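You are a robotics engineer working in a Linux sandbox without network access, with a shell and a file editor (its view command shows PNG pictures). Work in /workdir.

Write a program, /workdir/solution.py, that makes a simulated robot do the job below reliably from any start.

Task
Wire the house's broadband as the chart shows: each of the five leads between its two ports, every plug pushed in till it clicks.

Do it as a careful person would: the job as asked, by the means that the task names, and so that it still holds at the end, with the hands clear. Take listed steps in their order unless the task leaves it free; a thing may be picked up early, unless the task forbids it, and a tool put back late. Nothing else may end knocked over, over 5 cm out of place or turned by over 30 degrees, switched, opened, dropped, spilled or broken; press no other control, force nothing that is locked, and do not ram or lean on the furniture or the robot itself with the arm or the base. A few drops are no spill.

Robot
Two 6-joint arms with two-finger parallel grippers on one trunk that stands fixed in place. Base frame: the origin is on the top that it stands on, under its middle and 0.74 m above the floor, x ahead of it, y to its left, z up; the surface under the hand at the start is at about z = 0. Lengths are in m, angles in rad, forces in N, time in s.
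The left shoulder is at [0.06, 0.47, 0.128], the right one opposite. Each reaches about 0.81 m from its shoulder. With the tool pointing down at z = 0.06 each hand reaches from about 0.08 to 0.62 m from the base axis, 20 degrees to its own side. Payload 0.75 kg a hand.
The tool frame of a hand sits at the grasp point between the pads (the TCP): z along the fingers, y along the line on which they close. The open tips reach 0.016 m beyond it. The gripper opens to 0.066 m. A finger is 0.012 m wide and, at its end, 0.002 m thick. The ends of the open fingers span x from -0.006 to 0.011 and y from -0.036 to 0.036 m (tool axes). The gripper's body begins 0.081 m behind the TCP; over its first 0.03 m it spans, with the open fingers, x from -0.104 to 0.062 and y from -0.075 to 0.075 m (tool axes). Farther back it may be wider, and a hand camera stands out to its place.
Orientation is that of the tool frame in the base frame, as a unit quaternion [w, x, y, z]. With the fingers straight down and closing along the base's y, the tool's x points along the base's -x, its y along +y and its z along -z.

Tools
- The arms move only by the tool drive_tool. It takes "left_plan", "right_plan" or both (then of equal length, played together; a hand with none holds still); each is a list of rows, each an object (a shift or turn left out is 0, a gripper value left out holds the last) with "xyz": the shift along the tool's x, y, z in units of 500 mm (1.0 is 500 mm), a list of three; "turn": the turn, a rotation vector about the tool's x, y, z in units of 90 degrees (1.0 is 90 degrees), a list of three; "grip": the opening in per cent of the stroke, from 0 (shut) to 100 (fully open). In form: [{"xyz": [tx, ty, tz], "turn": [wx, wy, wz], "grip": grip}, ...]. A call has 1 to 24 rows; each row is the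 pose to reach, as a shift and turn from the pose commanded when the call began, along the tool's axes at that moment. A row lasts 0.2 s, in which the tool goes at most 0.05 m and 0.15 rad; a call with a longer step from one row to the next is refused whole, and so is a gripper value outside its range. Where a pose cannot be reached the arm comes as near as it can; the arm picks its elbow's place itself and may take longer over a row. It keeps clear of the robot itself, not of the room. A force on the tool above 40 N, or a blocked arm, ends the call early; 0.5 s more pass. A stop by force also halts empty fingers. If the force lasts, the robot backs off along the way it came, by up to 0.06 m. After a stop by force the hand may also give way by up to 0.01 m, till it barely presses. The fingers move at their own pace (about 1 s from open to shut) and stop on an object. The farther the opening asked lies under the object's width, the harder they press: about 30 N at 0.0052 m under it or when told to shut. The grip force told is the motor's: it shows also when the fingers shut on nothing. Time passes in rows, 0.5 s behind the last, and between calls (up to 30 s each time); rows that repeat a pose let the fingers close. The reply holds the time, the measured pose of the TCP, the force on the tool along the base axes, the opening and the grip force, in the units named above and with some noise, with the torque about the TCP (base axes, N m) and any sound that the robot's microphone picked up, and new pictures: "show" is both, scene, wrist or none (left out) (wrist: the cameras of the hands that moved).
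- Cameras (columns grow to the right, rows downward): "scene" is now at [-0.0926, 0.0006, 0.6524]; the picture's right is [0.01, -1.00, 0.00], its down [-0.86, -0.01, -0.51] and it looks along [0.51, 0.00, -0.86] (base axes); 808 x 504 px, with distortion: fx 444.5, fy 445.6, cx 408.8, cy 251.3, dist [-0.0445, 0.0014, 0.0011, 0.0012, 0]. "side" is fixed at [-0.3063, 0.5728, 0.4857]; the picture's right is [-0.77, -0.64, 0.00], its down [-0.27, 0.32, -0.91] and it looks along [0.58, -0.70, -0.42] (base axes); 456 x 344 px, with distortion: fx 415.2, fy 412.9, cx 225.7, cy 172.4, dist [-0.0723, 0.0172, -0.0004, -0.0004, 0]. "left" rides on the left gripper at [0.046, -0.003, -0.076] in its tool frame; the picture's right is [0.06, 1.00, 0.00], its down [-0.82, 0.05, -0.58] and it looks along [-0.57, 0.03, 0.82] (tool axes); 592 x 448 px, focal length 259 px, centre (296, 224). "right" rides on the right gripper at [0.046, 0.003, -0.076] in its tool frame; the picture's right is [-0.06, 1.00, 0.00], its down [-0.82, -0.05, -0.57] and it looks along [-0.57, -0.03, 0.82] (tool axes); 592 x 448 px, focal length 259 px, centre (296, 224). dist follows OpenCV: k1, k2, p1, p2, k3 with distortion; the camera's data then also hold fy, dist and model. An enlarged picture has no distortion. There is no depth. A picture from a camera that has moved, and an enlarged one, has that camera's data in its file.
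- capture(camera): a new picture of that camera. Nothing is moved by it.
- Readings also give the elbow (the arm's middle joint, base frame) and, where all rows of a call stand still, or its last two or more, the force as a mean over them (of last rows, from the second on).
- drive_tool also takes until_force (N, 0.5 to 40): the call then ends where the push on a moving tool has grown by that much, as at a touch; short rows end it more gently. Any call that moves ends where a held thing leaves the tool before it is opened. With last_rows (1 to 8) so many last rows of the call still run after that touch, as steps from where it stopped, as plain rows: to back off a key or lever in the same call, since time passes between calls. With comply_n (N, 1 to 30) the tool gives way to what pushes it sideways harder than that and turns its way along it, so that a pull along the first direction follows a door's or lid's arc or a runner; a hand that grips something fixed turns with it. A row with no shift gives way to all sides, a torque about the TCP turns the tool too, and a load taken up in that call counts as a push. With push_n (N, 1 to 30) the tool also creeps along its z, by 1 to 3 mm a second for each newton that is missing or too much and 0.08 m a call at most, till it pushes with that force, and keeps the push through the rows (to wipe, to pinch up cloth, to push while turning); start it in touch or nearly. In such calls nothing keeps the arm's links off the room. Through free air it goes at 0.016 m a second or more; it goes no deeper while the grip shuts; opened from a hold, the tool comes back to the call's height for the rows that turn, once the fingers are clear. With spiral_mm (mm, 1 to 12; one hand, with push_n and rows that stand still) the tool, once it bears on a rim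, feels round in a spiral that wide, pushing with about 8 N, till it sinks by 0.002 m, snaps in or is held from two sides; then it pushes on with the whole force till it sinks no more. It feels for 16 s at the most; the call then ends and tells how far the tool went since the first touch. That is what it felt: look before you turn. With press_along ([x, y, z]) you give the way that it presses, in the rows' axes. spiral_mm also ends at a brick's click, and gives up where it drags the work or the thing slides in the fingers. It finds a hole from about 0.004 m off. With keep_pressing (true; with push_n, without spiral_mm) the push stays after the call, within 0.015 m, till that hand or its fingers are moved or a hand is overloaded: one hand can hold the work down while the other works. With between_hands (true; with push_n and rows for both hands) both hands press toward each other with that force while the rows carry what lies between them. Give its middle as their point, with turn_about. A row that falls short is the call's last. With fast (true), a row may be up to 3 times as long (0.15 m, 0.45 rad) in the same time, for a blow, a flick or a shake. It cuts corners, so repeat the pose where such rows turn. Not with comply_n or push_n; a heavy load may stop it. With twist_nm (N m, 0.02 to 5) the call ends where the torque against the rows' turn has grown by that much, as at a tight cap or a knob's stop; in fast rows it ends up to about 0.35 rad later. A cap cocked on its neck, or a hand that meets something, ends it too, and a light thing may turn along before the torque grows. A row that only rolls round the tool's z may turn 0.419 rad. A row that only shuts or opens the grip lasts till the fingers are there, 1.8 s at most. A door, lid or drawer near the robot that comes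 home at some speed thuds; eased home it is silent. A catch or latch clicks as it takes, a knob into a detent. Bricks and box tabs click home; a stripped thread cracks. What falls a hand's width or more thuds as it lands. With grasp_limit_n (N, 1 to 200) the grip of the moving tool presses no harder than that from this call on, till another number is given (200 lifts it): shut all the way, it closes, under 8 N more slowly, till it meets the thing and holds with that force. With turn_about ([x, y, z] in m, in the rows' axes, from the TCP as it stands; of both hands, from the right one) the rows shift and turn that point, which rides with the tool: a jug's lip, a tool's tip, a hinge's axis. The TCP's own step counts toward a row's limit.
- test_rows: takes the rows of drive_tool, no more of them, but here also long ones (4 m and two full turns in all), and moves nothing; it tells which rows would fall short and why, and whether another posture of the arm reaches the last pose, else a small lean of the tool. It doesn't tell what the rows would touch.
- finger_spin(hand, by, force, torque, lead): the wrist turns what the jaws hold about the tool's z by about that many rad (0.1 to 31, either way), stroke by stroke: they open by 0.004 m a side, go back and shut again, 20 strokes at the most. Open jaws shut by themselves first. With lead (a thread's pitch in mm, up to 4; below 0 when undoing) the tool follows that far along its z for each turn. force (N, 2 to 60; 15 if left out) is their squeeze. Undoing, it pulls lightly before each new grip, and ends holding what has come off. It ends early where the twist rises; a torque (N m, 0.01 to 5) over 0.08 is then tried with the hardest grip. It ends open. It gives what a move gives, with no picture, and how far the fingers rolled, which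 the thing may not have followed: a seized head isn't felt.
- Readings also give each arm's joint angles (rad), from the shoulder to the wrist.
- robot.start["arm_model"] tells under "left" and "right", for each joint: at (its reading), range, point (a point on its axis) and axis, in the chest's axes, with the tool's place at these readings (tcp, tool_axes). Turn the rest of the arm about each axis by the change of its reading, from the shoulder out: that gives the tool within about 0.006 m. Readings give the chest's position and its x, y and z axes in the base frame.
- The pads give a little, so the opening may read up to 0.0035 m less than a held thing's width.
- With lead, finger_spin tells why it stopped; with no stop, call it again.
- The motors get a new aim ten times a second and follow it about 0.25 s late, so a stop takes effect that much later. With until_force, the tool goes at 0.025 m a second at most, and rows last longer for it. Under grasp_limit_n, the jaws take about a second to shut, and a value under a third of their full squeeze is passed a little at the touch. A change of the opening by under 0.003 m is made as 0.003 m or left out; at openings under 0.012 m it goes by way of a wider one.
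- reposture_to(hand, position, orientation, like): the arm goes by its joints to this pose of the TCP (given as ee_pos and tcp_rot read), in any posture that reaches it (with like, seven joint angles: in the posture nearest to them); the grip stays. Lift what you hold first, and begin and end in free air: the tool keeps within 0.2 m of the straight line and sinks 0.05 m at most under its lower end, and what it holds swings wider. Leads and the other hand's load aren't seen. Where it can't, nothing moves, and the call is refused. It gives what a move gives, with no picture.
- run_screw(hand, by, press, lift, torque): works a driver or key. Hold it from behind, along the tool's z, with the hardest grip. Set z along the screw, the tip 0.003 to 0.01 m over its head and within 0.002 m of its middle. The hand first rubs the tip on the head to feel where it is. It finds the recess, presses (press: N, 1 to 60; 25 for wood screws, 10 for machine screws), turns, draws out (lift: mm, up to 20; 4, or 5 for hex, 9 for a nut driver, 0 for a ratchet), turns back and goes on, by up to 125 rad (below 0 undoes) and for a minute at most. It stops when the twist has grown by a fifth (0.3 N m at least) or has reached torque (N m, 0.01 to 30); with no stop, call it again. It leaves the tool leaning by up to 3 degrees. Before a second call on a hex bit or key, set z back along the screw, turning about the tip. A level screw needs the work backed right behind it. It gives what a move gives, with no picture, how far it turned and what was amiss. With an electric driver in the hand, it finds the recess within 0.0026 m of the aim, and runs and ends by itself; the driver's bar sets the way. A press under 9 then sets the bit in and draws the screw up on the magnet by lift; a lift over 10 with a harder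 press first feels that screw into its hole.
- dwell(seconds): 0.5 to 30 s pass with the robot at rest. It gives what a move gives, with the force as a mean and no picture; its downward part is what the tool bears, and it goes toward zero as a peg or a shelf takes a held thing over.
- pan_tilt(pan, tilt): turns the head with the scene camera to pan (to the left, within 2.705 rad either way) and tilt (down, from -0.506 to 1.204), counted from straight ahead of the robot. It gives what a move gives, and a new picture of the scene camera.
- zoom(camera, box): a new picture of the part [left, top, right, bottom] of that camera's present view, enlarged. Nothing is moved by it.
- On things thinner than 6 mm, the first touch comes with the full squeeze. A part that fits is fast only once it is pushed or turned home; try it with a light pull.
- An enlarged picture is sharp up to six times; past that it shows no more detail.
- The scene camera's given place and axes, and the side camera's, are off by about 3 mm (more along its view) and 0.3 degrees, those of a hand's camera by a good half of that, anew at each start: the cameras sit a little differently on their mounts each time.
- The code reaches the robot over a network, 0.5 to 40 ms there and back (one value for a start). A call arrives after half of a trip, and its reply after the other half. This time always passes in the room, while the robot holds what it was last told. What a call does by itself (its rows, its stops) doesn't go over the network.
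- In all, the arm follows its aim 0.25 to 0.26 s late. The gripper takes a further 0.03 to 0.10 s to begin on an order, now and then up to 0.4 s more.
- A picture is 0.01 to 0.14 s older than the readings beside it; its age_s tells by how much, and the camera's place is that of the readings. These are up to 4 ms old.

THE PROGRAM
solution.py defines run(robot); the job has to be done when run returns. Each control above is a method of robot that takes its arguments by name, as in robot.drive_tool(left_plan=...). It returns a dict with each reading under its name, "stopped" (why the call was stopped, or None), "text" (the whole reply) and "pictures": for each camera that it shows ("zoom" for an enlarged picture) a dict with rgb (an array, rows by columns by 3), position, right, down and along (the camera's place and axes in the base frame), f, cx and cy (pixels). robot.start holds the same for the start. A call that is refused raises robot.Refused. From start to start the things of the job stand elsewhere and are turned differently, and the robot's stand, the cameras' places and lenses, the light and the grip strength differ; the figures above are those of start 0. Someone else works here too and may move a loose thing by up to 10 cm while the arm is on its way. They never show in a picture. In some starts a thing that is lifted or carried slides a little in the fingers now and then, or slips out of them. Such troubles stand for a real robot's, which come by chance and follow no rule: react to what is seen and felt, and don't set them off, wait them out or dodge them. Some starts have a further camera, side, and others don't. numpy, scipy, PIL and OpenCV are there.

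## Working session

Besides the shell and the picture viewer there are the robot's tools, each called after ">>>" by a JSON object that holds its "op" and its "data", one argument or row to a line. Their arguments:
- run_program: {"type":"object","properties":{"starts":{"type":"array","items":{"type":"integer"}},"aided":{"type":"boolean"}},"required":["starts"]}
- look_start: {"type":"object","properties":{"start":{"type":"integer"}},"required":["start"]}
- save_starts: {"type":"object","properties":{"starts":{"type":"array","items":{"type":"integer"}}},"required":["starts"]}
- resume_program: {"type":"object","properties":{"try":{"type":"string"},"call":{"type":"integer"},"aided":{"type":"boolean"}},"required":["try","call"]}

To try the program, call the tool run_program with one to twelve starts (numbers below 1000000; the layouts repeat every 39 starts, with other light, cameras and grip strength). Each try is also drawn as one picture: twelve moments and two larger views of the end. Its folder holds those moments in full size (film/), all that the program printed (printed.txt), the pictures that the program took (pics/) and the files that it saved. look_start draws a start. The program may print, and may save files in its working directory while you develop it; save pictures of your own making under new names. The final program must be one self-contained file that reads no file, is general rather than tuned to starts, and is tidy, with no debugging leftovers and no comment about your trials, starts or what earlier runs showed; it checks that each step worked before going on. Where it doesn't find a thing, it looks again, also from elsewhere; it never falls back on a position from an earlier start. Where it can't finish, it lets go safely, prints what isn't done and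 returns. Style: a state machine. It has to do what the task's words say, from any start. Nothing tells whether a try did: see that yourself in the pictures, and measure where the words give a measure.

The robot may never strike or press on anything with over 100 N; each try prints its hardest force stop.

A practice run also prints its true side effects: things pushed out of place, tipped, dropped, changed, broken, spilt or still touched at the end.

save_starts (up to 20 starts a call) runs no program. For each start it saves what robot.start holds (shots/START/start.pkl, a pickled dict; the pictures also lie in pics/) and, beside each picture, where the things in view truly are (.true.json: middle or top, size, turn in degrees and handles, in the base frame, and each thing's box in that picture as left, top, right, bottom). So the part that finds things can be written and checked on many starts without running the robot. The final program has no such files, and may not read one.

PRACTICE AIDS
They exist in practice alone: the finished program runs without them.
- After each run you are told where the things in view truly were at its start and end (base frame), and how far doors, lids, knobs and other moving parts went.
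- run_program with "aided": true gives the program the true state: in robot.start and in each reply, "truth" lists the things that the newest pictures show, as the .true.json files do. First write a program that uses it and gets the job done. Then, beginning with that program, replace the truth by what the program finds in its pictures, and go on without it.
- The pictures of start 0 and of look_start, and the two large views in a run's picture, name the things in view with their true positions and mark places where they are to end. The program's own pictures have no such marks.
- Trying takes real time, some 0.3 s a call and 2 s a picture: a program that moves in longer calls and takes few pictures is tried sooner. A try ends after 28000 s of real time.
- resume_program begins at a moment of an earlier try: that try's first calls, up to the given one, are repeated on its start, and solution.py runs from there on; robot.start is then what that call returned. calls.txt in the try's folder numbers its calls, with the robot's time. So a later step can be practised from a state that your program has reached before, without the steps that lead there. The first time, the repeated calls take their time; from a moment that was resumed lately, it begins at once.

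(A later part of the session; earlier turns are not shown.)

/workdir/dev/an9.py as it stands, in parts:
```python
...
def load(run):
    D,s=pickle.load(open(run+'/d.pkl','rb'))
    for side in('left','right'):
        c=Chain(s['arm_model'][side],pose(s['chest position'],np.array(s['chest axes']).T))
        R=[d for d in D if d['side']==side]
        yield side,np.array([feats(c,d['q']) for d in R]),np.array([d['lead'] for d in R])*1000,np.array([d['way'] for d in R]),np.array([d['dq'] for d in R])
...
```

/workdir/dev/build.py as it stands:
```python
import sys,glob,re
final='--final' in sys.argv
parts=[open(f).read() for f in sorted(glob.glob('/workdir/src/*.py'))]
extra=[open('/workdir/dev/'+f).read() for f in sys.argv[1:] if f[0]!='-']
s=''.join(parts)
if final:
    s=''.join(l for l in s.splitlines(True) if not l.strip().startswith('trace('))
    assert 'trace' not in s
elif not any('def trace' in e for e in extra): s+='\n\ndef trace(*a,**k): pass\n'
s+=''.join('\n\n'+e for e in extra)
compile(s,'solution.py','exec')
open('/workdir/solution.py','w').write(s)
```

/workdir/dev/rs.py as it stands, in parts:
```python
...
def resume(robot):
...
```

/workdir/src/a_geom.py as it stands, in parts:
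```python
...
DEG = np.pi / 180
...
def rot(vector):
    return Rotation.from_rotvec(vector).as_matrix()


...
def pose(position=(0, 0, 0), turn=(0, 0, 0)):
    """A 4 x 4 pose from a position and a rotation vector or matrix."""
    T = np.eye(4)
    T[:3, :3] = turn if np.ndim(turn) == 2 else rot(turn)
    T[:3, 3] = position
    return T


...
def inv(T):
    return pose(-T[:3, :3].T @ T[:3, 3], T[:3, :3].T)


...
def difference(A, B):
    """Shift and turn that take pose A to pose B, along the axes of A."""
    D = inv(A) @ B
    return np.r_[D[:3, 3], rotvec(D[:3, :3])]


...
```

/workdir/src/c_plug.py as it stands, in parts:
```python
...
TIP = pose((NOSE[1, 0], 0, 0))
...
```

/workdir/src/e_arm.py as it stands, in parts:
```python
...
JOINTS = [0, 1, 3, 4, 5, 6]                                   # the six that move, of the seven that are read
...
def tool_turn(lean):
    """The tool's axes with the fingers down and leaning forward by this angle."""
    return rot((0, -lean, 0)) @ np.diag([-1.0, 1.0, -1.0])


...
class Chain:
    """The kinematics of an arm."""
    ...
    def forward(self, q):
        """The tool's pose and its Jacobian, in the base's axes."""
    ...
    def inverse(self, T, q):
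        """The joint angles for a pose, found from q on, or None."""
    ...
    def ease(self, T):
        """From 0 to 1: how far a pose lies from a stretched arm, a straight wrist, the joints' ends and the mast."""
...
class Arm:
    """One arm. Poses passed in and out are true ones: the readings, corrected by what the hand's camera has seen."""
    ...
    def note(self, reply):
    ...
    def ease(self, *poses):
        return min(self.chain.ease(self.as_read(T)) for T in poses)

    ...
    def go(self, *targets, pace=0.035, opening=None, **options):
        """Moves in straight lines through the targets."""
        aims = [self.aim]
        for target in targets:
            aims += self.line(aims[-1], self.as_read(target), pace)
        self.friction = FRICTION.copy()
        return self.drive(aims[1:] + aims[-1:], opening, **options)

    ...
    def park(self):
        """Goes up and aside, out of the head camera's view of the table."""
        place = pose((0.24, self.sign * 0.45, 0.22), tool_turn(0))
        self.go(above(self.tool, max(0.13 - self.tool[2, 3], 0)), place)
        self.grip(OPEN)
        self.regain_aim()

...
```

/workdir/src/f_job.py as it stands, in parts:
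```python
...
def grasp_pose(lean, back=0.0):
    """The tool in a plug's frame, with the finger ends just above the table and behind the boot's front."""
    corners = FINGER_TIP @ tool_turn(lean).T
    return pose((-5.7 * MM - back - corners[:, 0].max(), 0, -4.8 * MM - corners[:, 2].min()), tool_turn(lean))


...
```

```bash
cd /workdir && python3 dev/an9.py 028
```

```text
joint 0
   t0 l mean -1.3 band 0.9 [-1.3  0.9  0.   0. ] g 0.00..0.00 res 3.7 -> 3.7
   t0 r mean 0.1 band 1.9 [0.1 1.9 0.  0. ] g 0.00..0.00 res 2.3 -> 2.3
   t3 l mean -1.1 band 3.0 [-1.1  3.   0.   0. ] g 0.00..0.00 res 2.6 -> 2.6
   t3 r mean 1.5 band 2.0 [1.5 2.  0.  0. ] g 0.00..0.00 res 2.6 -> 2.6
   t6 l mean 0.5 band 1.7 [0.5 1.7 0.  0. ] g 0.00..0.00 res 4.2 -> 4.2
   t6 r mean -0.5 band 2.4 [-0.5  2.4  0.   0. ] g 0.00..0.00 res 2.4 -> 2.4
joint 1
   t0 l mean -11.2 band 7.4 [ -3.3   2.  -13.5   9.4] g 0.07..1.31 res 6.6 -> 3.0
   t0 r mean -15.2 band 11.3 [ -4.7   3.9 -12.9   9.2] g 0.29..1.27 res 6.4 -> 3.4
   t3 l mean -12.0 band 9.3 [ -1.    1.3 -16.4  12.2] g -0.02..1.25 res 7.3 -> 1.4
   t3 r mean -14.3 band 10.3 [  0.7   3.6 -18.5   8.6] g -0.01..1.35 res 8.4 -> 2.2
   t6 l mean -10.7 band 7.7 [ -0.4   1.9 -17.7  10.3] g 0.11..1.24 res 6.9 -> 3.0
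   t6 r mean -15.3 band 10.6 [ -2.6   4.1 -16.2   8.6] g 0.17..1.33 res 7.0 -> 3.2
joint 2
   t0 l mean -9.0 band 8.9 [ 44.8   7.9 -92.9   1.6] g 0.54..0.61 res 4.2 -> 3.9
   t0 r mean -7.3 band 7.0 [ 19.   40.9 -45.  -57.9] g 0.53..0.63 res 5.3 -> 5.0
   t3 l mean -7.9 band 8.8 [-4.2  8.1 -6.4  1.2] g 0.52..0.62 res 2.1 -> 2.1
   t3 r mean -8.3 band 8.1 [-8.1 -3.3 -0.3 19.3] g 0.52..0.63 res 2.5 -> 2.5
   t6 l mean -8.1 band 7.2 [-25.5  13.7  29.8 -11.2] g 0.55..0.62 res 3.3 -> 3.3
   t6 r mean -7.1 band 7.4 [ 40.6  19.5 -83.3 -21.2] g 0.52..0.62 res 4.7 -> 4.2
joint 3
   t0 l mean -2.0 band 2.7 [ -0.7  -0.3 -31.7  79. ] g 0.02..0.06 res 2.6 -> 2.3
   t0 r mean -3.4 band 2.9 [   2.    -1.  -145.    99.2] g 0.00..0.05 res 3.1 -> 2.1
   t3 l mean -2.1 band 2.8 [-1.6 -0.4 -9.  87.9] g 0.02..0.05 res 3.6 -> 3.5
   t3 r mean -3.2 band 3.9 [ -1.7   1.8 -38.   52.2] g 0.01..0.06 res 2.4 -> 2.3
   t6 l mean -2.3 band 2.3 [ -0.6   1.8 -55.3  13.2] g 0.00..0.05 res 3.3 -> 3.2
   t6 r mean -2.3 band 3.9 [   3.3    7.6 -142.4  -96.6] g 0.01..0.06 res 3.7 -> 2.9
joint 4
   t0 l mean 0.5 band 3.5 [  0.4   3.9  35.6 -34.3] g -0.02..0.04 res 3.1 -> 3.0
   t0 r mean -0.9 band 3.8 [ -0.1   3.5 -83.7   4.2] g -0.02..0.06 res 3.8 -> 3.5
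   t3 l mean -1.5 band 2.9 [ -1.1   2.5 -39.7  23.9] g -0.03..0.03 res 2.7 -> 2.6
   t3 r mean 0.5 band 4.0 [  0.7   3.  -32.8  75.7] g -0.02..0.04 res 3.2 -> 3.0
   t6 l mean 0.1 band 3.5 [  1.3   3.6 -93.6 -20.4] g -0.01..0.05 res 3.9 -> 3.6
   t6 r mean 1.0 band 4.2 [ 0.9  4.2 11.4  2.9] g -0.03..0.05 res 3.0 -> 3.0
joint 5
   t0 l mean -2.5 band 1.6 [     -2.        1.9 -659122.4 -464275.5] g -0.00..0.00 res 5.3 -> 5.3
   t0 r mean -0.0 band 2.7 [      0.5       5.5   49476.5 -225330. ] g -0.00..-0.00 res 3.8 -> 3.7
   t3 l mean -1.5 band 2.1 [     0.6      1.6 -74091.5  17969.5] g 0.00..0.00 res 4.5 -> 4.4
   t3 r mean 0.7 band 2.7 [     2.6      0.7 140637.5 151532.4] g -0.00..-0.00 res 4.2 -> 4.1
   t6 l mean 0.1 band 2.4 [       7.        -2.2 -1336809.5   925704.2] g 0.00..0.00 res 5.7 -> 5.3
   t6 r mean -0.9 band 4.1 [     -1.3       4.7 -134525.9 -186013. ] g -0.00..-0.00 res 3.6 -> 3.6
```

```bash
cd /workdir && cat > dev/t9.py <<'E'
import pickle
def trace(*a,**k): pass
def run(robot):
    D=[];rng=np.random.default_rng(int(robot.start['left_ee_pos'][0]*1e4))
    arms=[Arm(robot,s) for s in('left','right')]
    for a in arms: a.park()
    for arm in arms:
        n=0
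        while n<12:
            P=pose((rng.uniform(.15,.42),arm.sign*rng.uniform(-.12,.35),rng.uniform(.13,.17)),rot((0,0,rng.uniform(-.5,.5)))@tool_turn(rng.uniform(15,45)*DEG))
            if arm.ease(P)<.8: continue
            n+=1;arm.go(P);q0=arm.chain.inverse(P,arm.q)
            way=rng.choice([-1,1],6)
            way[2]=-way[1];goal=None
            for k in range(8):
                if k in(0,1,4): way=-way;goal=q0+way*np.array([.012,.025,.025,.02,.02,.02])
                else: goal=goal+way*rng.uniform(.002,.010,6)
                before=arm.q;t0=arm.reply['time_s']
                T=arm.read@inv(arm.chain.forward(arm.q)[0])@arm.chain.forward(goal)[0] if 0 else arm.chain.forward(goal)[0]
                like=np.zeros(7);like[JOINTS]=goal
                arm.note(robot.reposture_to(hand=arm.side,position=T[:3,3].tolist(),like=like.tolist(),orientation=np.roll(Rotation.from_matrix(T[:3,:3]).as_quat(),1).tolist()));arm.aim=T
                r=arm.reply;s=arm.side
                if k: D.append(dict(side=s,k=k,n=n,way=way.copy(),q=arm.q.copy(),dq=arm.q-before,lead=goal-arm.q,F=r[s+'_wrist_force'],M=r[s+'_wrist_torque'],dt=r['time_s']-t0,fk=difference(arm.read,arm.chain.forward(np.array(r[s+'_joint angles'])[JOINTS])[0])))
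        arm.park()
    pickle.dump((D,{k:v for k,v in robot.start.items() if k!='pictures'}),open('d.pkl','wb'))
E
python3 dev/build.py t9.py
```

```text
(no output)
```

>>> {"op": "run_program", "data": {
  "starts": [0,5]
}}

```text
start 0: the program ran to its end; ended at 214 s after 226 calls; force stops 0; side effects: none; picture: runs/029_start0/film.png
truly, at the start (base frame, m): grey lead middle [0.264, 0.288, 0.003]; grey plug middle [0.388, 0.25, 0.006], turned -123.0 degrees; grey plug middle [0.349, 0.19, 0.006], turned -123.0 degrees; blue lead middle [0.191, -0.079, 0.004]; blue plug middle [0.323, -0.053, 0.006], turned -94.0 degrees; blue plug middle [0.306, -0.123, 0.006], turned -90.0 degrees; green lead middle [0.232, 0.116, 0.003]; green plug middle [0.359, 0.091, 0.006], turned -117.0 degrees; green plug middle [0.326, 0.027, 0.006], turned -117.0 degrees; yellow lead middle [0.129, -0.194, 0.003]; yellow plug middle [0.258, -0.195, 0.006], turned -106.0 degrees; yellow plug middle [0.238, -0.264, 0.006], turned -107.0 degrees; red lead middle [0.246, -0.072, 0.003]; red plug middle [0.37, -0.037, 0.006], turned -91.0 degrees; red plug middle [0.37, -0.109, 0.006], turned -91.0 degrees; wiring chart middle [0.642, -0.084, 0.173], turned -90.0 degrees
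truly, at the end (base frame, m): grey lead middle [0.264, 0.288, 0.003]; grey plug middle [0.388, 0.25, 0.006], turned -123.0 degrees; grey plug middle [0.349, 0.19, 0.006], turned -123.0 degrees; blue lead middle [0.191, -0.079, 0.004]; blue plug middle [0.323, -0.053, 0.006], turned -94.0 degrees; blue plug middle [0.306, -0.123, 0.006], turned -90.0 degrees; green lead middle [0.232, 0.116, 0.003]; green plug middle [0.359, 0.091, 0.006], turned -117.0 degrees; green plug middle [0.326, 0.027, 0.006], turned -117.0 degrees; yellow lead middle [0.129, -0.194, 0.003]; yellow plug middle [0.258, -0.195, 0.006], turned -106.0 degrees; yellow plug middle [0.238, -0.264, 0.006], turned -107.0 degrees; red lead middle [0.246, -0.072, 0.003]; red plug middle [0.37, -0.037, 0.006], turned -91.0 degrees; red plug middle [0.37, -0.109, 0.006], turned -91.0 degrees

start 5: the program ran to its end; ended at 201 s after 226 calls; force stops 0; side effects: none; picture: runs/029_start5/film.png
truly, at the start (base frame, m): grey lead middle [0.17, 0.202, 0.004]; grey plug middle [0.295, 0.215, 0.006], turned -101.0 degrees; grey plug middle [0.29, 0.144, 0.006], turned -101.0 degrees; blue lead middle [0.183, -0.092, 0.003]; blue plug middle [0.314, -0.094, 0.006], turned -106.0 degrees; blue plug middle [0.29, -0.162, 0.006], turned -105.0 degrees; green lead middle [0.167, 0.158, 0.003]; green plug middle [0.294, 0.183, 0.006], turned -94.0 degrees; green plug middle [0.288, 0.111, 0.006], turned -94.0 degrees; yellow lead middle [0.079, -0.219, 0.003]; yellow plug middle [0.193, -0.158, 0.006], turned -78.0 degrees; yellow plug middle [0.208, -0.228, 0.006], turned -78.0 degrees; red lead middle [0.169, -0.052, 0.005]; red plug middle [0.273, 0.02, 0.006], turned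 -75.0 degrees; red plug middle [0.3, -0.043, 0.007], turned -71.0 degrees; wiring chart middle [0.595, -0.034, 0.173], turned -90.0 degrees
truly, at the end (base frame, m): grey lead middle [0.17, 0.202, 0.004]; grey plug middle [0.295, 0.215, 0.006], turned -101.0 degrees; grey plug middle [0.29, 0.144, 0.006], turned -101.0 degrees; blue lead middle [0.183, -0.092, 0.003]; blue plug middle [0.314, -0.094, 0.006], turned -106.0 degrees; blue plug middle [0.29, -0.162, 0.006], turned -105.0 degrees; green lead middle [0.167, 0.158, 0.003]; green plug middle [0.294, 0.183, 0.006], turned -94.0 degrees; green plug middle [0.288, 0.111, 0.006], turned -94.0 degrees; yellow lead middle [0.079, -0.219, 0.003]; yellow plug middle [0.193, -0.158, 0.006], turned -78.0 degrees; yellow plug middle [0.208, -0.228, 0.006], turned -78.0 degrees; red lead middle [0.169, -0.052, 0.005]; red plug middle [0.273, 0.02, 0.006], turned -75.0 degrees; red plug middle [0.3, -0.043, 0.007], turned -71.0 degrees
```

```bash
cd /workdir && python3 dev/an9.py 029; python3 - <<'E'
import pickle,numpy as np
np.set_printoptions(precision=1,suppress=True,linewidth=200)
D,s=pickle.load(open('runs/029_start0/d.pkl','rb'))
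print(np.array([d['fk'] for d in D]).std(0)*1000,np.array([d['fk'] for d in D]).mean(0)*1000)
for d in D[:14]: print(d['k'],'%.1f'%d['dt'],d['dq']*1000,d['lead']*1000)
E
```

```text
joint 0
   t0 l mean 0.5 band 2.4 [0.2 2.4 0.  0. ] g 0.00..0.00 res 1.7 -> 1.7
   t0 r mean 0.0 band 2.8 [0.  2.8 0.  0. ] g 0.00..0.00 res 2.0 -> 2.0
   t5 l mean -0.1 band 3.2 [0.  3.2 0.  0. ] g 0.00..0.00 res 1.8 -> 1.8
   t5 r mean 0.2 band 3.5 [0.4 3.5 0.  0. ] g 0.00..0.00 res 1.9 -> 1.9
joint 1
   t0 l mean -13.5 band 10.1 [ -0.6   2.4 -16.7  10.1] g 0.32..1.21 res 6.2 -> 2.0
   t0 r mean -12.7 band 10.0 [ -1.3   2.5 -16.5  10.9] g 0.03..1.36 res 8.6 -> 2.0
   t5 l mean -10.7 band 8.6 [ -1.1   2.  -16.   11. ] g 0.08..1.30 res 6.9 -> 2.0
   t5 r mean -12.6 band 10.9 [  0.1   3.6 -17.   10. ] g 0.11..1.29 res 6.7 -> 1.8
joint 2
   t0 l mean -8.1 band 8.6 [ -2.1  11.3 -10.1  -4.9] g 0.50..0.63 res 2.9 -> 2.9
   t0 r mean -7.3 band 6.7 [  5.1  -5.8 -21.1  21.3] g 0.55..0.63 res 2.8 -> 2.7
   t5 l mean -7.4 band 8.7 [-2.   9.9 -9.7 -1.7] g 0.52..0.61 res 2.2 -> 2.2
   t5 r mean -7.9 band 7.3 [-5.9  8.1 -3.4 -1.3] g 0.53..0.61 res 2.6 -> 2.6
joint 3
   t0 l mean -3.7 band 4.3 [-4.2  3.3  8.4 25.5] g 0.03..0.06 res 2.8 -> 2.8
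   t0 r mean -3.1 band 4.4 [ -2.1   3.6 -30.2  24.3] g 0.00..0.06 res 2.8 -> 2.7
   t5 l mean -2.6 band 3.5 [ -0.8   1.7 -60.8  57. ] g 0.02..0.06 res 2.4 -> 2.2
   t5 r mean -3.1 band 3.8 [ -0.5   2.9 -76.6  25.8] g 0.02..0.05 res 3.5 -> 3.4
joint 4
   t0 l mean 0.3 band 3.9 [  0.3   3.3 -39.3  44.8] g -0.03..0.04 res 3.1 -> 3.0
   t0 r mean -1.4 band 4.8 [ -0.8   4.4 -51.7  16.2] g -0.02..0.05 res 3.0 -> 2.8
   t5 l mean -0.5 band 3.4 [ -0.2   2.9 -60.   28. ] g -0.03..0.02 res 2.6 -> 2.4
   t5 r mean -0.4 band 4.5 [  0.3   5.2 -72.7 -51.3] g -0.02..0.04 res 3.2 -> 2.9
joint 5
   t0 l mean 0.2 band 3.5 [     -0.3       3.9  306566.6 -164064.4] g -0.00..0.00 res 3.7 -> 3.7
   t0 r mean 0.7 band 2.1 [     -1.4       3.4 -182807.2 -106087.4] g -0.00..-0.00 res 3.6 -> 3.6
   t5 l mean -0.3 band 2.1 [     0.4      1.9 -26624.1   8358.6] g 0.00..0.00 res 3.4 -> 3.4
   t5 r mean 0.3 band 2.6 [     -5.9       2.  -149057.1   12267.7] g -0.00..-0.00 res 4.1 -> 3.9
[0.3 0.3 0.3 1.2 1.1 1.1] [-0.2 -0.   0.  -0.1 -0.1 -0.1]
1 0.8 [-21.1  25.5 -36.7 -24.7 -27.8  31.4] [ -1.2  -4.8 -14.7 -11.5  -7.9   1.2]
2 0.7 [ -5.2   9.5 -10.6  -2.   -8.3   0.3] [ -1.8  -6.5 -13.  -11.7  -5.3   5.1]
3 0.8 [ -4.3   2.2  -1.6 -12.9  -2.9   1.8] [ -2.5  -4.9 -13.7  -8.7  -7.1   7.2]
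4 0.8 [ 30.6 -34.7  43.4  46.3  40.9 -41.3] [  1.7 -31.8   4.2  -3.    2.4   0.5]
5 0.7 [  2.4 -13.    8.8   0.8   8.   -0.2] [  1.8 -28.7  -1.4   3.9   2.6  -9. ]
6 0.8 [  7.7 -11.6   4.6  12.9   5.1  -8.1] [  2.  -27.   -3.9   0.2   4.6  -8.9]
7 0.7 [ 1.6 -5.3  3.1 10.3  8.3 -9. ] [  3.1 -31.2   2.8  -4.9   4.   -3.5]
1 0.8 [-19.9 -29.8  27.7 -32.3 -27.7  41.3] [ -0.5 -19.5   3.1  -7.1  -5.3  -1.7]
2 0.7 [-8. -7.  9. -2. -6. -4.] [  0.6 -17.7   2.8 -10.4  -2.8  10.6]
3 0.8 [ -2.2  -6.9  10.6 -13.6  -9.9  12.1] [ -2.  -13.9  -2.7  -6.3   0.5   5.2]
4 0.8 [ 31.3  46.5 -50.6  47.3  50.2 -44.1] [  2.3  -2.1 -15.9   1.2   0.4  -5.7]
5 0.7 [11.2  3.8 -1.5  4.6  0.9 -0.2] [ -0.7  -1.5 -19.5   5.5   2.6 -12. ]
6 0.7 [ -0.9   7.3 -11.6  13.8   2.9 -24.6] [  3.   -2.1 -14.5  -6.    4.5   5.4]
7 0.8 [  3.    3.6 -10.6   1.9  10.8  -0.1] [  3.4  -3.5 -13.6  -1.4  -1.2  -2.1]
```

```bash
cd /workdir && cat > dev/an10.py <<'E'
from an9 import *
for run in sorted(glob.glob('/workdir/runs/028_*')+glob.glob('/workdir/runs/029_*')):
    D,s=pickle.load(open(run+'/d.pkl','rb'))
    for side,G,L,W,dq in load(run):
        c=Chain(s['arm_model'][side],pose(s['chest position'],np.array(s['chest axes']).T));R=[d for d in D if d['side']==side]
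        res=np.zeros(L.shape)
        for j in range(6):
            gg=G[:,j]@[1,1,1,0];w=W[:,j];A=np.c_[np.ones(len(w)),w,gg,w*abs(gg)]
            res[:,j]=L[:,j]-A@np.linalg.lstsq(A,L[:,j],rcond=1e-4)[0]
        Js=np.array([c.forward(d['q'])[1] for d in R]);e=np.einsum('nij,nj->ni',Js,res);ind=np.sqrt((Js**2*res.var(0)).sum(2).mean(0))
        print(run[-10:],side[0],e.std(0),'if independent',ind[:3],end=' ')
        if 'k' in R[0]:
            k=np.array([d['k'] for d in R]);print([e[k==i].std(0)[:3].mean().round(1) for i in range(1,8)],end='')
        print()
E
cd dev && python3 an10.py
```

```text
028_start0 l [0.9 0.9 0.9 2.7 2.3 2.3] if independent [1.2 1.3 1.6] 
028_start0 r [0.9 0.9 0.8 2.8 1.9 2.2] if independent [1.1 1.4 2.2] 
028_start3 l [0.6 0.6 0.5 1.9 2.8 2.4] if independent [1.  0.9 0.9] 
028_start3 r [0.8 0.4 0.7 2.2 2.  2.2] if independent [1.1 1.  1.2] 
028_start6 l [0.9 0.8 0.8 2.1 2.  2.7] if independent [1.4 1.4 1.5] 
028_start6 r [0.7 0.8 0.9 2.9 2.5 2.5] if independent [1.  1.3 1.8] 
029_start0 l [0.4 0.6 0.4 2.5 2.1 2.5] if independent [0.8 1.  1.3] [np.float64(0.4), np.float64(0.4), np.float64(0.3), np.float64(0.5), np.float64(0.4), np.float64(0.5), np.float64(0.4)]
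029_start0 r [0.6 0.4 0.4 2.3 2.3 2.4] if independent [0.9 0.9 1.2] [np.float64(0.6), np.float64(0.3), np.float64(0.5), np.float64(0.6), np.float64(0.4), np.float64(0.5), np.float64(0.4)]
029_start5 l [0.5 0.4 0.5 2.2 2.  2.6] if independent [0.7 0.8 1. ] [np.float64(0.4), np.float64(0.4), np.float64(0.4), np.float64(0.5), np.float64(0.3), np.float64(0.3), np.float64(0.5)]
029_start5 r [0.5 0.5 0.5 2.8 2.5 2.6] if independent [0.9 1.  1.1] [np.float64(0.4), np.float64(0.4), np.float64(0.5), np.float64(0.5), np.float64(0.4), np.float64(0.6), np.float64(0.4)]
```

```bash
cd /workdir && cat > dev/an11.py <<'E'
from an9 import *
from scipy.optimize import least_squares
S=[]
for run in sorted(glob.glob('/workdir/runs/028_*')+glob.glob('/workdir/runs/029_*')):
    D,s=pickle.load(open(run+'/d.pkl','rb'))
    for side,G,L,W,dq in load(run):
        c=Chain(s['arm_model'][side],pose(s['chest position'],np.array(s['chest axes']).T));R=[d for d in D if d['side']==side]
        S.append((run[-10:]+side[0],G,L,W,np.array([c.forward(d['q'])[1] for d in R])))
def model(x,G,W):
    tau=G@np.r_[x[0],x[1],1,x[2]];sag=np.r_[0,x[3:7],0];mu=np.r_[0,x[7:11],0];f=x[11:17]
    return -sag*tau+W*(f+mu*abs(tau))
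wt=np.r_[1,1,1,.12,.12,.12]
def err(x,G,L,W,J): return np.einsum('nij,nj->ni',J,L-model(x,G,W))
x0=np.r_[1,1,0,16,14,60,60,10,10,30,30,3,3,3,3,3,3.]
f=lambda x,SS:np.concatenate([(err(x,*s[1:])*wt).ravel()*(1 if '029' in s[0] else .5) for s in SS])
r=least_squares(f,x0,args=(S,));x=r.x
np.set_printoptions(precision=2);print(x);np.set_printoptions(precision=1)
for s in S:
    e=err(x,*s[1:]);res=s[2]-model(x,s[1],s[3])
    print(s[0],'rms',np.sqrt((e**2).mean(0)),'sag bias',res.mean(0),'band bias',(res*s[3]).mean(0))
E
cd dev && python3 an11.py
```

```text
[ 0.46  0.43 -0.14 27.61 20.65 80.65 52.91 17.7  -3.66  4.79 11.04  2.46  2.11  9.33  2.86  3.06  2.55]
028_start0l rms [0.9 0.8 1.2 2.3 2.4 1.8] sag bias [-1.3 -0.7 -1.2  1.   0.6 -2.5] band bias [-1.6 -1.3  0.9 -0.5  0.2 -0.9]
028_start0r rms [0.9 0.9 0.8 2.4 2.2 2.4] sag bias [ 0.1 -1.   0.7 -0.5 -0.4 -0. ] band bias [-0.6  0.2 -1.  -0.3  0.4  0.2]
028_start3l rms [0.6 0.6 0.5 2.5 2.9 2.5] sag bias [-1.1 -0.  -0.   0.8 -1.  -1.5] band bias [ 0.6 -0.3  0.8 -0.3 -0.4 -0.4]
028_start3r rms [0.7 0.6 0.7 2.4 1.9 2.3] sag bias [ 1.5 -0.2 -0.4 -0.1  0.8  0.7] band bias [-0.5 -0.7  0.1  0.8  0.7  0.2]
028_start6l rms [0.8 0.9 0.8 2.1 2.1 2.8] sag bias [ 0.5 -0.2 -0.2  0.2  0.8  0.1] band bias [-0.8 -1.  -0.8 -0.8  0.2 -0.2]
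028_start6r rms [0.6 0.9 0.7 2.3 2.2 2.2] sag bias [-0.5 -1.6  0.6  0.9  1.  -0.9] band bias [-0.1 -0.1 -0.6  0.8  0.9  1.5]
029_start0l rms [0.4 0.6 0.5 2.8 2.4 2.4] sag bias [ 0.2  0.1 -0.2 -0.4  0.3  0.2] band bias [-0.1 -0.6  0.5  1.3  0.7  0.9]
029_start0r rms [0.6 0.4 0.6 2.7 2.4 2.5] sag bias [ 0.  -0.4  0.6 -0.3 -0.8  0.7] band bias [ 0.3  0.  -1.3  1.4  1.5 -0.4]
029_start5l rms [0.5 0.5 0.6 2.6 2.3 2.6] sag bias [-0.   0.1  0.2 -0.2 -0.2 -0.1] band bias [ 0.8 -0.4  1.   0.6  0.1 -0.4]
029_start5r rms [0.5 0.6 0.6 3.2 2.7 2.7] sag bias [ 0.3  0.5 -0.1 -0.3  0.1  0.3] band bias [ 1.   0.6 -0.6  0.8  1.2  0.1]
```

```bash
cd /workdir && awk '$0~/16[0-9]\.[0-9]/' runs/027_start0/calls.txt | cut -c1-160 | head -8; cat > dev/t6.py <<'E'
def run(robot):
    side,M,J,show=resume(robot)
    for p,n in ((10,10),(15,10),(20,10),(25,10),(30,10)):
        r=robot.drive_tool(**{side+'_plan':[{}]*n},push_n=p,press_along=(M.T@[1,0,0]).tolist())
        s=show(p,r)
        print([l for l in r['text'].split('\n') if 'mean' in l or not l.startswith(('left','right_','time','chest','head'))])
        if s: break
E
python3 dev/build.py rs.py t6.py
```

```text
90 160.2 s drive_tool
91 161.2 s drive_tool
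92 162.3 s drive_tool
93 162.3 s zoom
94 163.4 s drive_tool
95 164.4 s drive_tool
96 167.4 s drive_tool
97 168.6 s drive_tool
```

>>> {"op": "resume_program", "data": {
  "try": "027_start0",
  "call": 96
}}

```text
start 0: the program ran to its end; ended at 180 s after 5 calls; force stops 1, the hardest at 40 N; side effects: nb yellow lead b is still touched; picture: runs/030_start0/film.png
truly, at the start (base frame, m): grey lead middle [0.264, 0.288, 0.003]; grey plug middle [0.388, 0.25, 0.006], turned -123.0 degrees; grey plug middle [0.349, 0.19, 0.006], turned -123.0 degrees; blue lead middle [0.191, -0.079, 0.004]; blue plug middle [0.323, -0.053, 0.006], turned -94.0 degrees; blue plug middle [0.306, -0.123, 0.006], turned -90.0 degrees; green lead middle [0.232, 0.116, 0.003]; green plug middle [0.359, 0.091, 0.006], turned -117.0 degrees; green plug middle [0.326, 0.027, 0.006], turned -117.0 degrees; yellow lead middle [0.129, -0.194, 0.003]; yellow plug middle [0.258, -0.195, 0.006], turned -106.0 degrees; yellow plug middle [0.238, -0.264, 0.006], turned -107.0 degrees; red lead middle [0.246, -0.072, 0.003]; red plug middle [0.37, -0.037, 0.006], turned -91.0 degrees; red plug middle [0.37, -0.109, 0.006], turned -91.0 degrees; wiring chart middle [0.642, -0.084, 0.173], turned -90.0 degrees
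truly, at the end (base frame, m): grey lead middle [0.264, 0.288, 0.003]; grey plug middle [0.388, 0.25, 0.006], turned -123.0 degrees; grey plug middle [0.349, 0.19, 0.006], turned -123.0 degrees; blue lead middle [0.191, -0.078, 0.004]; blue plug middle [0.323, -0.053, 0.006], turned -94.0 degrees; blue plug middle [0.306, -0.122, 0.006], turned -93.0 degrees; green lead middle [0.232, 0.116, 0.003]; green plug middle [0.359, 0.091, 0.006], turned -117.0 degrees; green plug middle [0.326, 0.027, 0.006], turned -117.0 degrees; yellow lead middle [0.288, -0.16, 0.015]; yellow plug middle [0.393, -0.17, 0.006], turned -109.0 degrees; yellow plug middle [0.42, -0.162, 0.053], turned -91.0 degrees; red lead middle [0.246, -0.072, 0.003]; red plug middle [0.37, -0.037, 0.006], turned -91.0 degrees; red plug middle [0.37, -0.109, 0.006], turned -91.0 degrees; wiring chart middle [0.642, -0.084, 0.173], turned -90.0 degrees
start 167.4 [0. 0. 0.] [0. 0. 0.] F [1.1, 1.4, 1.7] lead [-4.  3.  3.  1.  3. -1.] stopped in row 3 (right hand): it sank and bears a 
10 169.9 [0.3 0.  0.2] [-0.2  0.6 -0.2] F [-9.6, -6.2, 5.5] lead [-14.   5.  -6. -10. -13. -10.]  
['left_mean force: [-0.28, 0.12, -0.34]', 'right_mean force: [-11.69, -8.31, 4.98]', "right joints allow a turn about the tool's z of: [1.92, -4.189]"]
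15 172.4 [0.5 0.1 0.1] [-0.5  0.9 -0.5] F [-15.5, -10.4, 8.3] lead [-21.   8. -10. -16. -22. -14.]  
['left_mean force: [-0.15, 0.07, -0.41]', 'right_mean force: [-17.64, -12.33, 8.53]', "right joints allow a turn about the tool's z of: [1.92, -4.189]"]
20 175.0 [ 1.   0.  -0.7] [-0.6  1.3 -0.5] F [-20.5, -13.0, 11.0] lead [-34.  10. -13. -22. -28. -18.]  
['left_mean force: [-0.2, 0.15, -0.42]', 'right_mean force: [-22.6, -15.63, 11.48]', "right joints allow a turn about the tool's z of: [1.92, -4.189]"]
25 177.5 [ 2.6  0.  -1.7] [-0.8  1.5 -0.6] F [-29.4, -20.3, 13.1] lead [-41.  12. -22. -31. -39. -11.]  
['left_mean force: [-0.06, 0.04, -0.48]', 'right_mean force: [-28.03, -19.45, 13.28]', "right joints allow a turn about the tool's z of: [1.92, -4.014]"]
30 179.7 [ 8.7  0.  -4.6] [-1.2  2.2 -0.3] F [-0.8, 0.4, 4.1] lead [-10.   6.   3.  -2.   1.  -2.] stopped in row 9 (right hand): the force on the to 
['left_mean force: [-0.11, 0.0, -0.47]', 'right_mean force: [-30.49, -20.99, 12.34]', "right joints allow a turn about the tool's z of: [1.92, -4.014]", 'stops so far: 1, the hardest at 40 N', 'stopped in row 9 (right hand): the force on the tool passed its limit at 40 N (the readings are from after the stop); the commanded pose is now the measured one']
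```

```bash
cd /workdir && grep -m2 board runs/027_start0/log.txt; cat > dev/t6.py <<'E'
def run(robot):
    side,M,J,show=resume(robot)
    for p,n in ((6,10),(10,10),(13,10),(16,15),(20,15),(24,15)):
        r=robot.drive_tool(**{side+'_plan':[{}]*n},push_n=p,comply_n=1,press_along=(M.T@[1,0,0]).tolist())
        s=show(p,r)
        print('   ',r[side+'_wrist_torque'],[l for l in r['text'].split('\n') if not l.startswith(('left','right','time','chest','head'))])
        if s: break
E
python3 dev/build.py rs.py t6.py
```

```text
8.7 state find_board 
   8.7 board [0.43 0.01 0.05] 0.0067 
```

>>> {"op": "resume_program", "data": {
  "try": "027_start0",
  "call": 96
}}

```text
start 0: the program ran to its end; ended at 182 s after 5 calls; force stops 0; side effects: nb yellow lead b is still touched; picture: runs/031_start0/film.png
truly, at the start (base frame, m): grey lead middle [0.264, 0.288, 0.003]; grey plug middle [0.388, 0.25, 0.006], turned -123.0 degrees; grey plug middle [0.349, 0.19, 0.006], turned -123.0 degrees; blue lead middle [0.191, -0.079, 0.004]; blue plug middle [0.323, -0.053, 0.006], turned -94.0 degrees; blue plug middle [0.306, -0.123, 0.006], turned -90.0 degrees; green lead middle [0.232, 0.116, 0.003]; green plug middle [0.359, 0.091, 0.006], turned -117.0 degrees; green plug middle [0.326, 0.027, 0.006], turned -117.0 degrees; yellow lead middle [0.129, -0.194, 0.003]; yellow plug middle [0.258, -0.195, 0.006], turned -106.0 degrees; yellow plug middle [0.238, -0.264, 0.006], turned -107.0 degrees; red lead middle [0.246, -0.072, 0.003]; red plug middle [0.37, -0.037, 0.006], turned -91.0 degrees; red plug middle [0.37, -0.109, 0.006], turned -91.0 degrees; wiring chart middle [0.642, -0.084, 0.173], turned -90.0 degrees
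truly, at the end (base frame, m): grey lead middle [0.264, 0.288, 0.003]; grey plug middle [0.388, 0.25, 0.006], turned -123.0 degrees; grey plug middle [0.349, 0.19, 0.006], turned -123.0 degrees; blue lead middle [0.191, -0.078, 0.004]; blue plug middle [0.323, -0.053, 0.006], turned -94.0 degrees; blue plug middle [0.306, -0.122, 0.006], turned -93.0 degrees; green lead middle [0.232, 0.116, 0.003]; green plug middle [0.359, 0.091, 0.006], turned -117.0 degrees; green plug middle [0.326, 0.027, 0.006], turned -117.0 degrees; yellow lead middle [0.292, -0.163, 0.017]; yellow plug middle [0.396, -0.17, 0.006], turned -110.0 degrees; yellow plug middle [0.424, -0.163, 0.054], turned -88.0 degrees; red lead middle [0.246, -0.072, 0.003]; red plug middle [0.37, -0.037, 0.006], turned -91.0 degrees; red plug middle [0.37, -0.109, 0.006], turned -91.0 degrees; wiring chart middle [0.642, -0.084, 0.173], turned -90.0 degrees
start 167.4 [0. 0. 0.] [0. 0. 0.] F [1.1, 1.4, 1.7] lead [-4.  3.  3.  1.  3. -1.] stopped in row 3 (right hand): it sank and bears a 
6 169.9 [ 0.2 -0.2  0.1] [-0.1  0.4  0.4] F [-9.9, -4.8, 5.5] lead [-31.   6.  -4. -10.  -9.  -8.]  
    [0.07, -0.13, -0.04] []
10 172.4 [ 0.4 -0.4  0.4] [-0.2  1.   0.9] F [-12.6, -4.9, 1.9] lead [-49.   0. -10. -21. -13.  -3.]  
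    [-0.04, 0.03, -0.05] []
13 175.0 [ 0.5 -0.6  0.2] [-0.3  1.3  1.4] F [-17.7, -7.0, 5.5] lead [-69.   5. -11. -25. -16.  -5.]  
    [0.05, -0.06, -0.02] []
16 178.5 [ 0.9 -1.   0.6] [-0.4  1.9  2.1] F [-21.6, -7.3, 0.9] lead [-94.  -3. -19. -40. -21.  -3.]  
    [-0.03, 0.13, -0.05] []
20 182.1 [ 5.1 -1.2  0.6] [-0.2  2.2  2.2] F [-22.9, -5.2, 1.3] lead [-117.   -2.  -18.  -44.  -21.  -11.]  SNAP
    [-0.24, 0.15, -0.23] ['heard: snap']
```

```bash
cd /workdir && cat > dev/t6.py <<'E'
def run(robot):
    side,M,J,show=resume(robot)
    for p,n in ((20,8),(20,8),(24,8),(24,15)):
        r=robot.drive_tool(**{side+'_plan':[{}]*n},push_n=p,comply_n=2,press_along=(M.T@[1,0,0]).tolist())
        s=show(p,r)
        show('  dwell',robot.dwell(seconds=.5))
        if s: break
    show('still',robot.drive_tool(**{side+'_plan':[{}]*2}))
    show('open',robot.drive_tool(**{side+'_plan':[dict(grip=33)]*2}))
    show('up',robot.drive_tool(**{side+'_plan':[dict(xyz=(M.T@[0,0,.02*k]).tolist()) for k in (1,2,3,4)]}))
E
python3 dev/build.py rs.py t6.py
```

```text
(no output)
```

>>> {"op": "resume_program", "data": {
  "try": "027_start0",
  "call": 96
}}

```text
start 0: the program ran to its end; ended at 177 s after 7 calls; force stops 0; side effects: none; picture: runs/032_start0/film.png
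truly, at the start (base frame, m): grey lead middle [0.264, 0.288, 0.003]; grey plug middle [0.388, 0.25, 0.006], turned -123.0 degrees; grey plug middle [0.349, 0.19, 0.006], turned -123.0 degrees; blue lead middle [0.191, -0.079, 0.004]; blue plug middle [0.323, -0.053, 0.006], turned -94.0 degrees; blue plug middle [0.306, -0.123, 0.006], turned -90.0 degrees; green lead middle [0.232, 0.116, 0.003]; green plug middle [0.359, 0.091, 0.006], turned -117.0 degrees; green plug middle [0.326, 0.027, 0.006], turned -117.0 degrees; yellow lead middle [0.129, -0.194, 0.003]; yellow plug middle [0.258, -0.195, 0.006], turned -106.0 degrees; yellow plug middle [0.238, -0.264, 0.006], turned -107.0 degrees; red lead middle [0.246, -0.072, 0.003]; red plug middle [0.37, -0.037, 0.006], turned -91.0 degrees; red plug middle [0.37, -0.109, 0.006], turned -91.0 degrees; wiring chart middle [0.642, -0.084, 0.173], turned -90.0 degrees
truly, at the end (base frame, m): grey lead middle [0.264, 0.288, 0.003]; grey plug middle [0.388, 0.25, 0.006], turned -123.0 degrees; grey plug middle [0.349, 0.19, 0.006], turned -123.0 degrees; blue lead middle [0.191, -0.078, 0.004]; blue plug middle [0.323, -0.053, 0.006], turned -94.0 degrees; blue plug middle [0.306, -0.122, 0.006], turned -93.0 degrees; green lead middle [0.232, 0.116, 0.003]; green plug middle [0.359, 0.091, 0.006], turned -117.0 degrees; green plug middle [0.326, 0.027, 0.006], turned -117.0 degrees; yellow lead middle [0.291, -0.162, 0.016]; yellow plug middle [0.395, -0.17, 0.006], turned -110.0 degrees; yellow plug middle [0.424, -0.162, 0.054], turned -89.0 degrees; red lead middle [0.246, -0.072, 0.003]; red plug middle [0.37, -0.037, 0.006], turned -91.0 degrees; red plug middle [0.37, -0.109, 0.006], turned -91.0 degrees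; wiring chart middle [0.642, -0.084, 0.173], turned -90.0 degrees
start 167.4 [0. 0. 0.] [0. 0. 0.] F [1.1, 1.4, 1.7] lead [-4.  3.  3.  1.  3. -1.] stopped in row 3 (right hand): it sank and bears a 
20 169.5 [ 1.1 -0.6 -0.3] [-0.6  1.6  1. ] F [-17.6, -6.1, 6.3] lead [-73.   6. -10. -26. -16. -14.]  
  dwell 170.5 [ 1.1 -0.6 -0.3] [-0.6  1.6  1.1] F [-17.7, -6.3, 4.6] lead [-72.   3. -12. -28. -17.  -9.]  
20 172.7 [ 5.5 -0.8  0.1] [-0.5  2.4  1.4] F [-25.2, -10.4, 0.4] lead [-93.  -4. -24. -47. -27.  -9.]  SNAP
  dwell 173.7 [ 5.5 -0.8  0.1] [-0.5  2.4  1.4] F [-25.7, -10.9, 0.7] lead [-92.  -4. -24. -47. -28. -14.]  
still 174.6 [ 5.5 -0.7  0.1] [-0.5  2.4  1.4] F [-25.6, -12.5, 0.5] lead [-78.  -4. -26. -46. -30. -15.]  
open 175.8 [8.1 2.6 2. ] [-0.   2.   1.6] F [-22.0, -4.4, 2.3] lead [-118.   -1.  -16.  -43.  -18.  -10.]  
up 177.1 [ 8.8 -0.3 17.8] [-1.6  3.9  1.1] F [-10.3, 2.8, -12.9] lead [-97. -19. -17. -42.  -4. -10.]
```

```bash
cd /workdir && cat > dev/t6.py <<'E'
def run(robot):
    side,M,J,show=resume(robot)
    tip=(inv(grasp_pose(30*DEG))@TIP)[:3,3];print(tip*1000)
    al=(M.T@[1,0,0]).tolist()
    def go(w,n,**k):
        try: r=robot.drive_tool(**{side+'_plan':[{}]*n},press_along=al,**k)
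        except robot.Refused as e: print(e);return
        return show(w,r)
    s=go('spiral',3,push_n=25,comply_n=1,spiral_mm=2,turn_about=tip.tolist())
    for p,n in ((20,8),(20,8),(24,8),(24,15)):
        if s: break
        s=go(p,n,push_n=p,comply_n=1,turn_about=tip.tolist())
    go('relax',8,push_n=1,comply_n=1)
    go('relax',8,push_n=1,comply_n=1)
    show('open',robot.drive_tool(**{side+'_plan':[dict(grip=33)]*2}))
    show('up',robot.drive_tool(**{side+'_plan':[dict(xyz=(M.T@[0,0,.02*k]).tolist()) for k in (1,2,3,4)]}))
E
python3 dev/build.py rs.py t6.py
```

```text
(no output)
```

>>> {"op": "resume_program", "data": {
  "try": "027_start0",
  "call": 95
}}

```text
start 0: the program ran to its end; ended at 175 s after 5 calls; force stops 0; side effects: none; picture: runs/033_start0/film.png
truly, at the start (base frame, m): grey lead middle [0.264, 0.288, 0.003]; grey plug middle [0.388, 0.25, 0.006], turned -123.0 degrees; grey plug middle [0.349, 0.19, 0.006], turned -123.0 degrees; blue lead middle [0.191, -0.079, 0.004]; blue plug middle [0.323, -0.053, 0.006], turned -94.0 degrees; blue plug middle [0.306, -0.123, 0.006], turned -90.0 degrees; green lead middle [0.232, 0.116, 0.003]; green plug middle [0.359, 0.091, 0.006], turned -117.0 degrees; green plug middle [0.326, 0.027, 0.006], turned -117.0 degrees; yellow lead middle [0.129, -0.194, 0.003]; yellow plug middle [0.258, -0.195, 0.006], turned -106.0 degrees; yellow plug middle [0.238, -0.264, 0.006], turned -107.0 degrees; red lead middle [0.246, -0.072, 0.003]; red plug middle [0.37, -0.037, 0.006], turned -91.0 degrees; red plug middle [0.37, -0.109, 0.006], turned -91.0 degrees; wiring chart middle [0.642, -0.084, 0.173], turned -90.0 degrees
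truly, at the end (base frame, m): grey lead middle [0.264, 0.288, 0.003]; grey plug middle [0.388, 0.25, 0.006], turned -123.0 degrees; grey plug middle [0.349, 0.19, 0.006], turned -123.0 degrees; blue lead middle [0.191, -0.078, 0.004]; blue plug middle [0.323, -0.053, 0.006], turned -94.0 degrees; blue plug middle [0.306, -0.122, 0.006], turned -93.0 degrees; green lead middle [0.232, 0.116, 0.003]; green plug middle [0.359, 0.091, 0.006], turned -117.0 degrees; green plug middle [0.326, 0.027, 0.006], turned -117.0 degrees; yellow lead middle [0.291, -0.162, 0.016]; yellow plug middle [0.395, -0.17, 0.006], turned -110.0 degrees; yellow plug middle [0.424, -0.162, 0.054], turned -90.0 degrees; red lead middle [0.246, -0.072, 0.003]; red plug middle [0.37, -0.037, 0.006], turned -91.0 degrees; red plug middle [0.37, -0.109, 0.006], turned -91.0 degrees; wiring chart middle [0.642, -0.084, 0.173], turned -90.0 degrees
start 164.4 [0. 0. 0.] [0. 0. 0.] F [-1.8, -3.4, -0.7] lead [15. -2. -5. -1. -7.  4.]  
[-17.6   0.   25.5]
spiral 167.8 [18.2  0.4  0. ] [1.2 1.7 1.7] F [0.0, -0.2, 3.2] lead [ 2.  4.  3.  3.  0. -3.] stopped in row 3 (right hand): it sank and bears a SNAP
relax 170.0 [18.2  0.3  0.1] [1.2 1.7 1.7] F [-3.4, -2.8, 1.9] lead [-1.  2. -2. -3. -5. -7.]  
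relax 172.1 [18.2  0.3  0.1] [1.2 1.7 1.7] F [-6.0, -4.2, 2.3] lead [-9.  2. -5. -7. -8. -3.]  
open 173.9 [18.2  0.5  0.1] [1.4 1.5 1.3] F [1.6, 2.1, -0.2] lead [-3. -0.  2.  0.  2. -3.]  
up 175.2 [20.  -1.8 27.7] [0.2 2.4 2.2] F [-0.1, 1.0, -2.4] lead [-10.  -3.  -1.  -3.   2.   3.]
```

```bash
cd /workdir && cp -r src /workdir/dev/src_old1 && cd dev && cat > an12.py <<'E'
exec(open('an11.py').read().split('def model')[0])
def model(x,G,W):
    tau=G@np.r_[.5,.5,1.16,-.16];sag=np.r_[0,x[0:4],0];mu=np.r_[0,x[4],0,0,0,0];f=x[5:11]
    return -sag*tau+W*(f+mu*abs(tau))
wt=np.r_[1,1,1,.12,.12,.12]
def err(x,G,L,W,J): return np.einsum('nij,nj->ni',J,L-model(x,G,W))
f=lambda x,SS:np.concatenate([(err(x,*s[1:])*wt).ravel()*(1 if '029' in s[0] else .5) for s in SS])
x=least_squares(f,np.r_[25,20,60,60,15,3,3,8,3,3,3.],args=(S,)).x
print(x)
for s in S: print(s[0],np.sqrt((err(x,*s[1:])**2).mean(0)))
E
python3 an12.py
```

```text
[23.9 17.7 69.5 46.2 15.6  2.5  1.9  8.   3.   3.2  2.6]
028_start0l [0.9 0.8 1.2 2.4 2.4 1.7]
028_start0r [0.9 0.9 0.8 2.4 2.2 2.4]
028_start3l [0.6 0.6 0.5 2.5 2.9 2.5]
028_start3r [0.7 0.6 0.7 2.4 1.9 2.3]
028_start6l [0.8 0.9 0.8 2.1 2.1 2.8]
028_start6r [0.6 0.8 0.7 2.3 2.2 2.2]
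029_start0l [0.4 0.6 0.5 2.8 2.4 2.4]
029_start0r [0.6 0.4 0.6 2.7 2.4 2.5]
029_start5l [0.5 0.5 0.6 2.6 2.3 2.6]
029_start5r [0.5 0.6 0.6 3.1 2.7 2.7]
```

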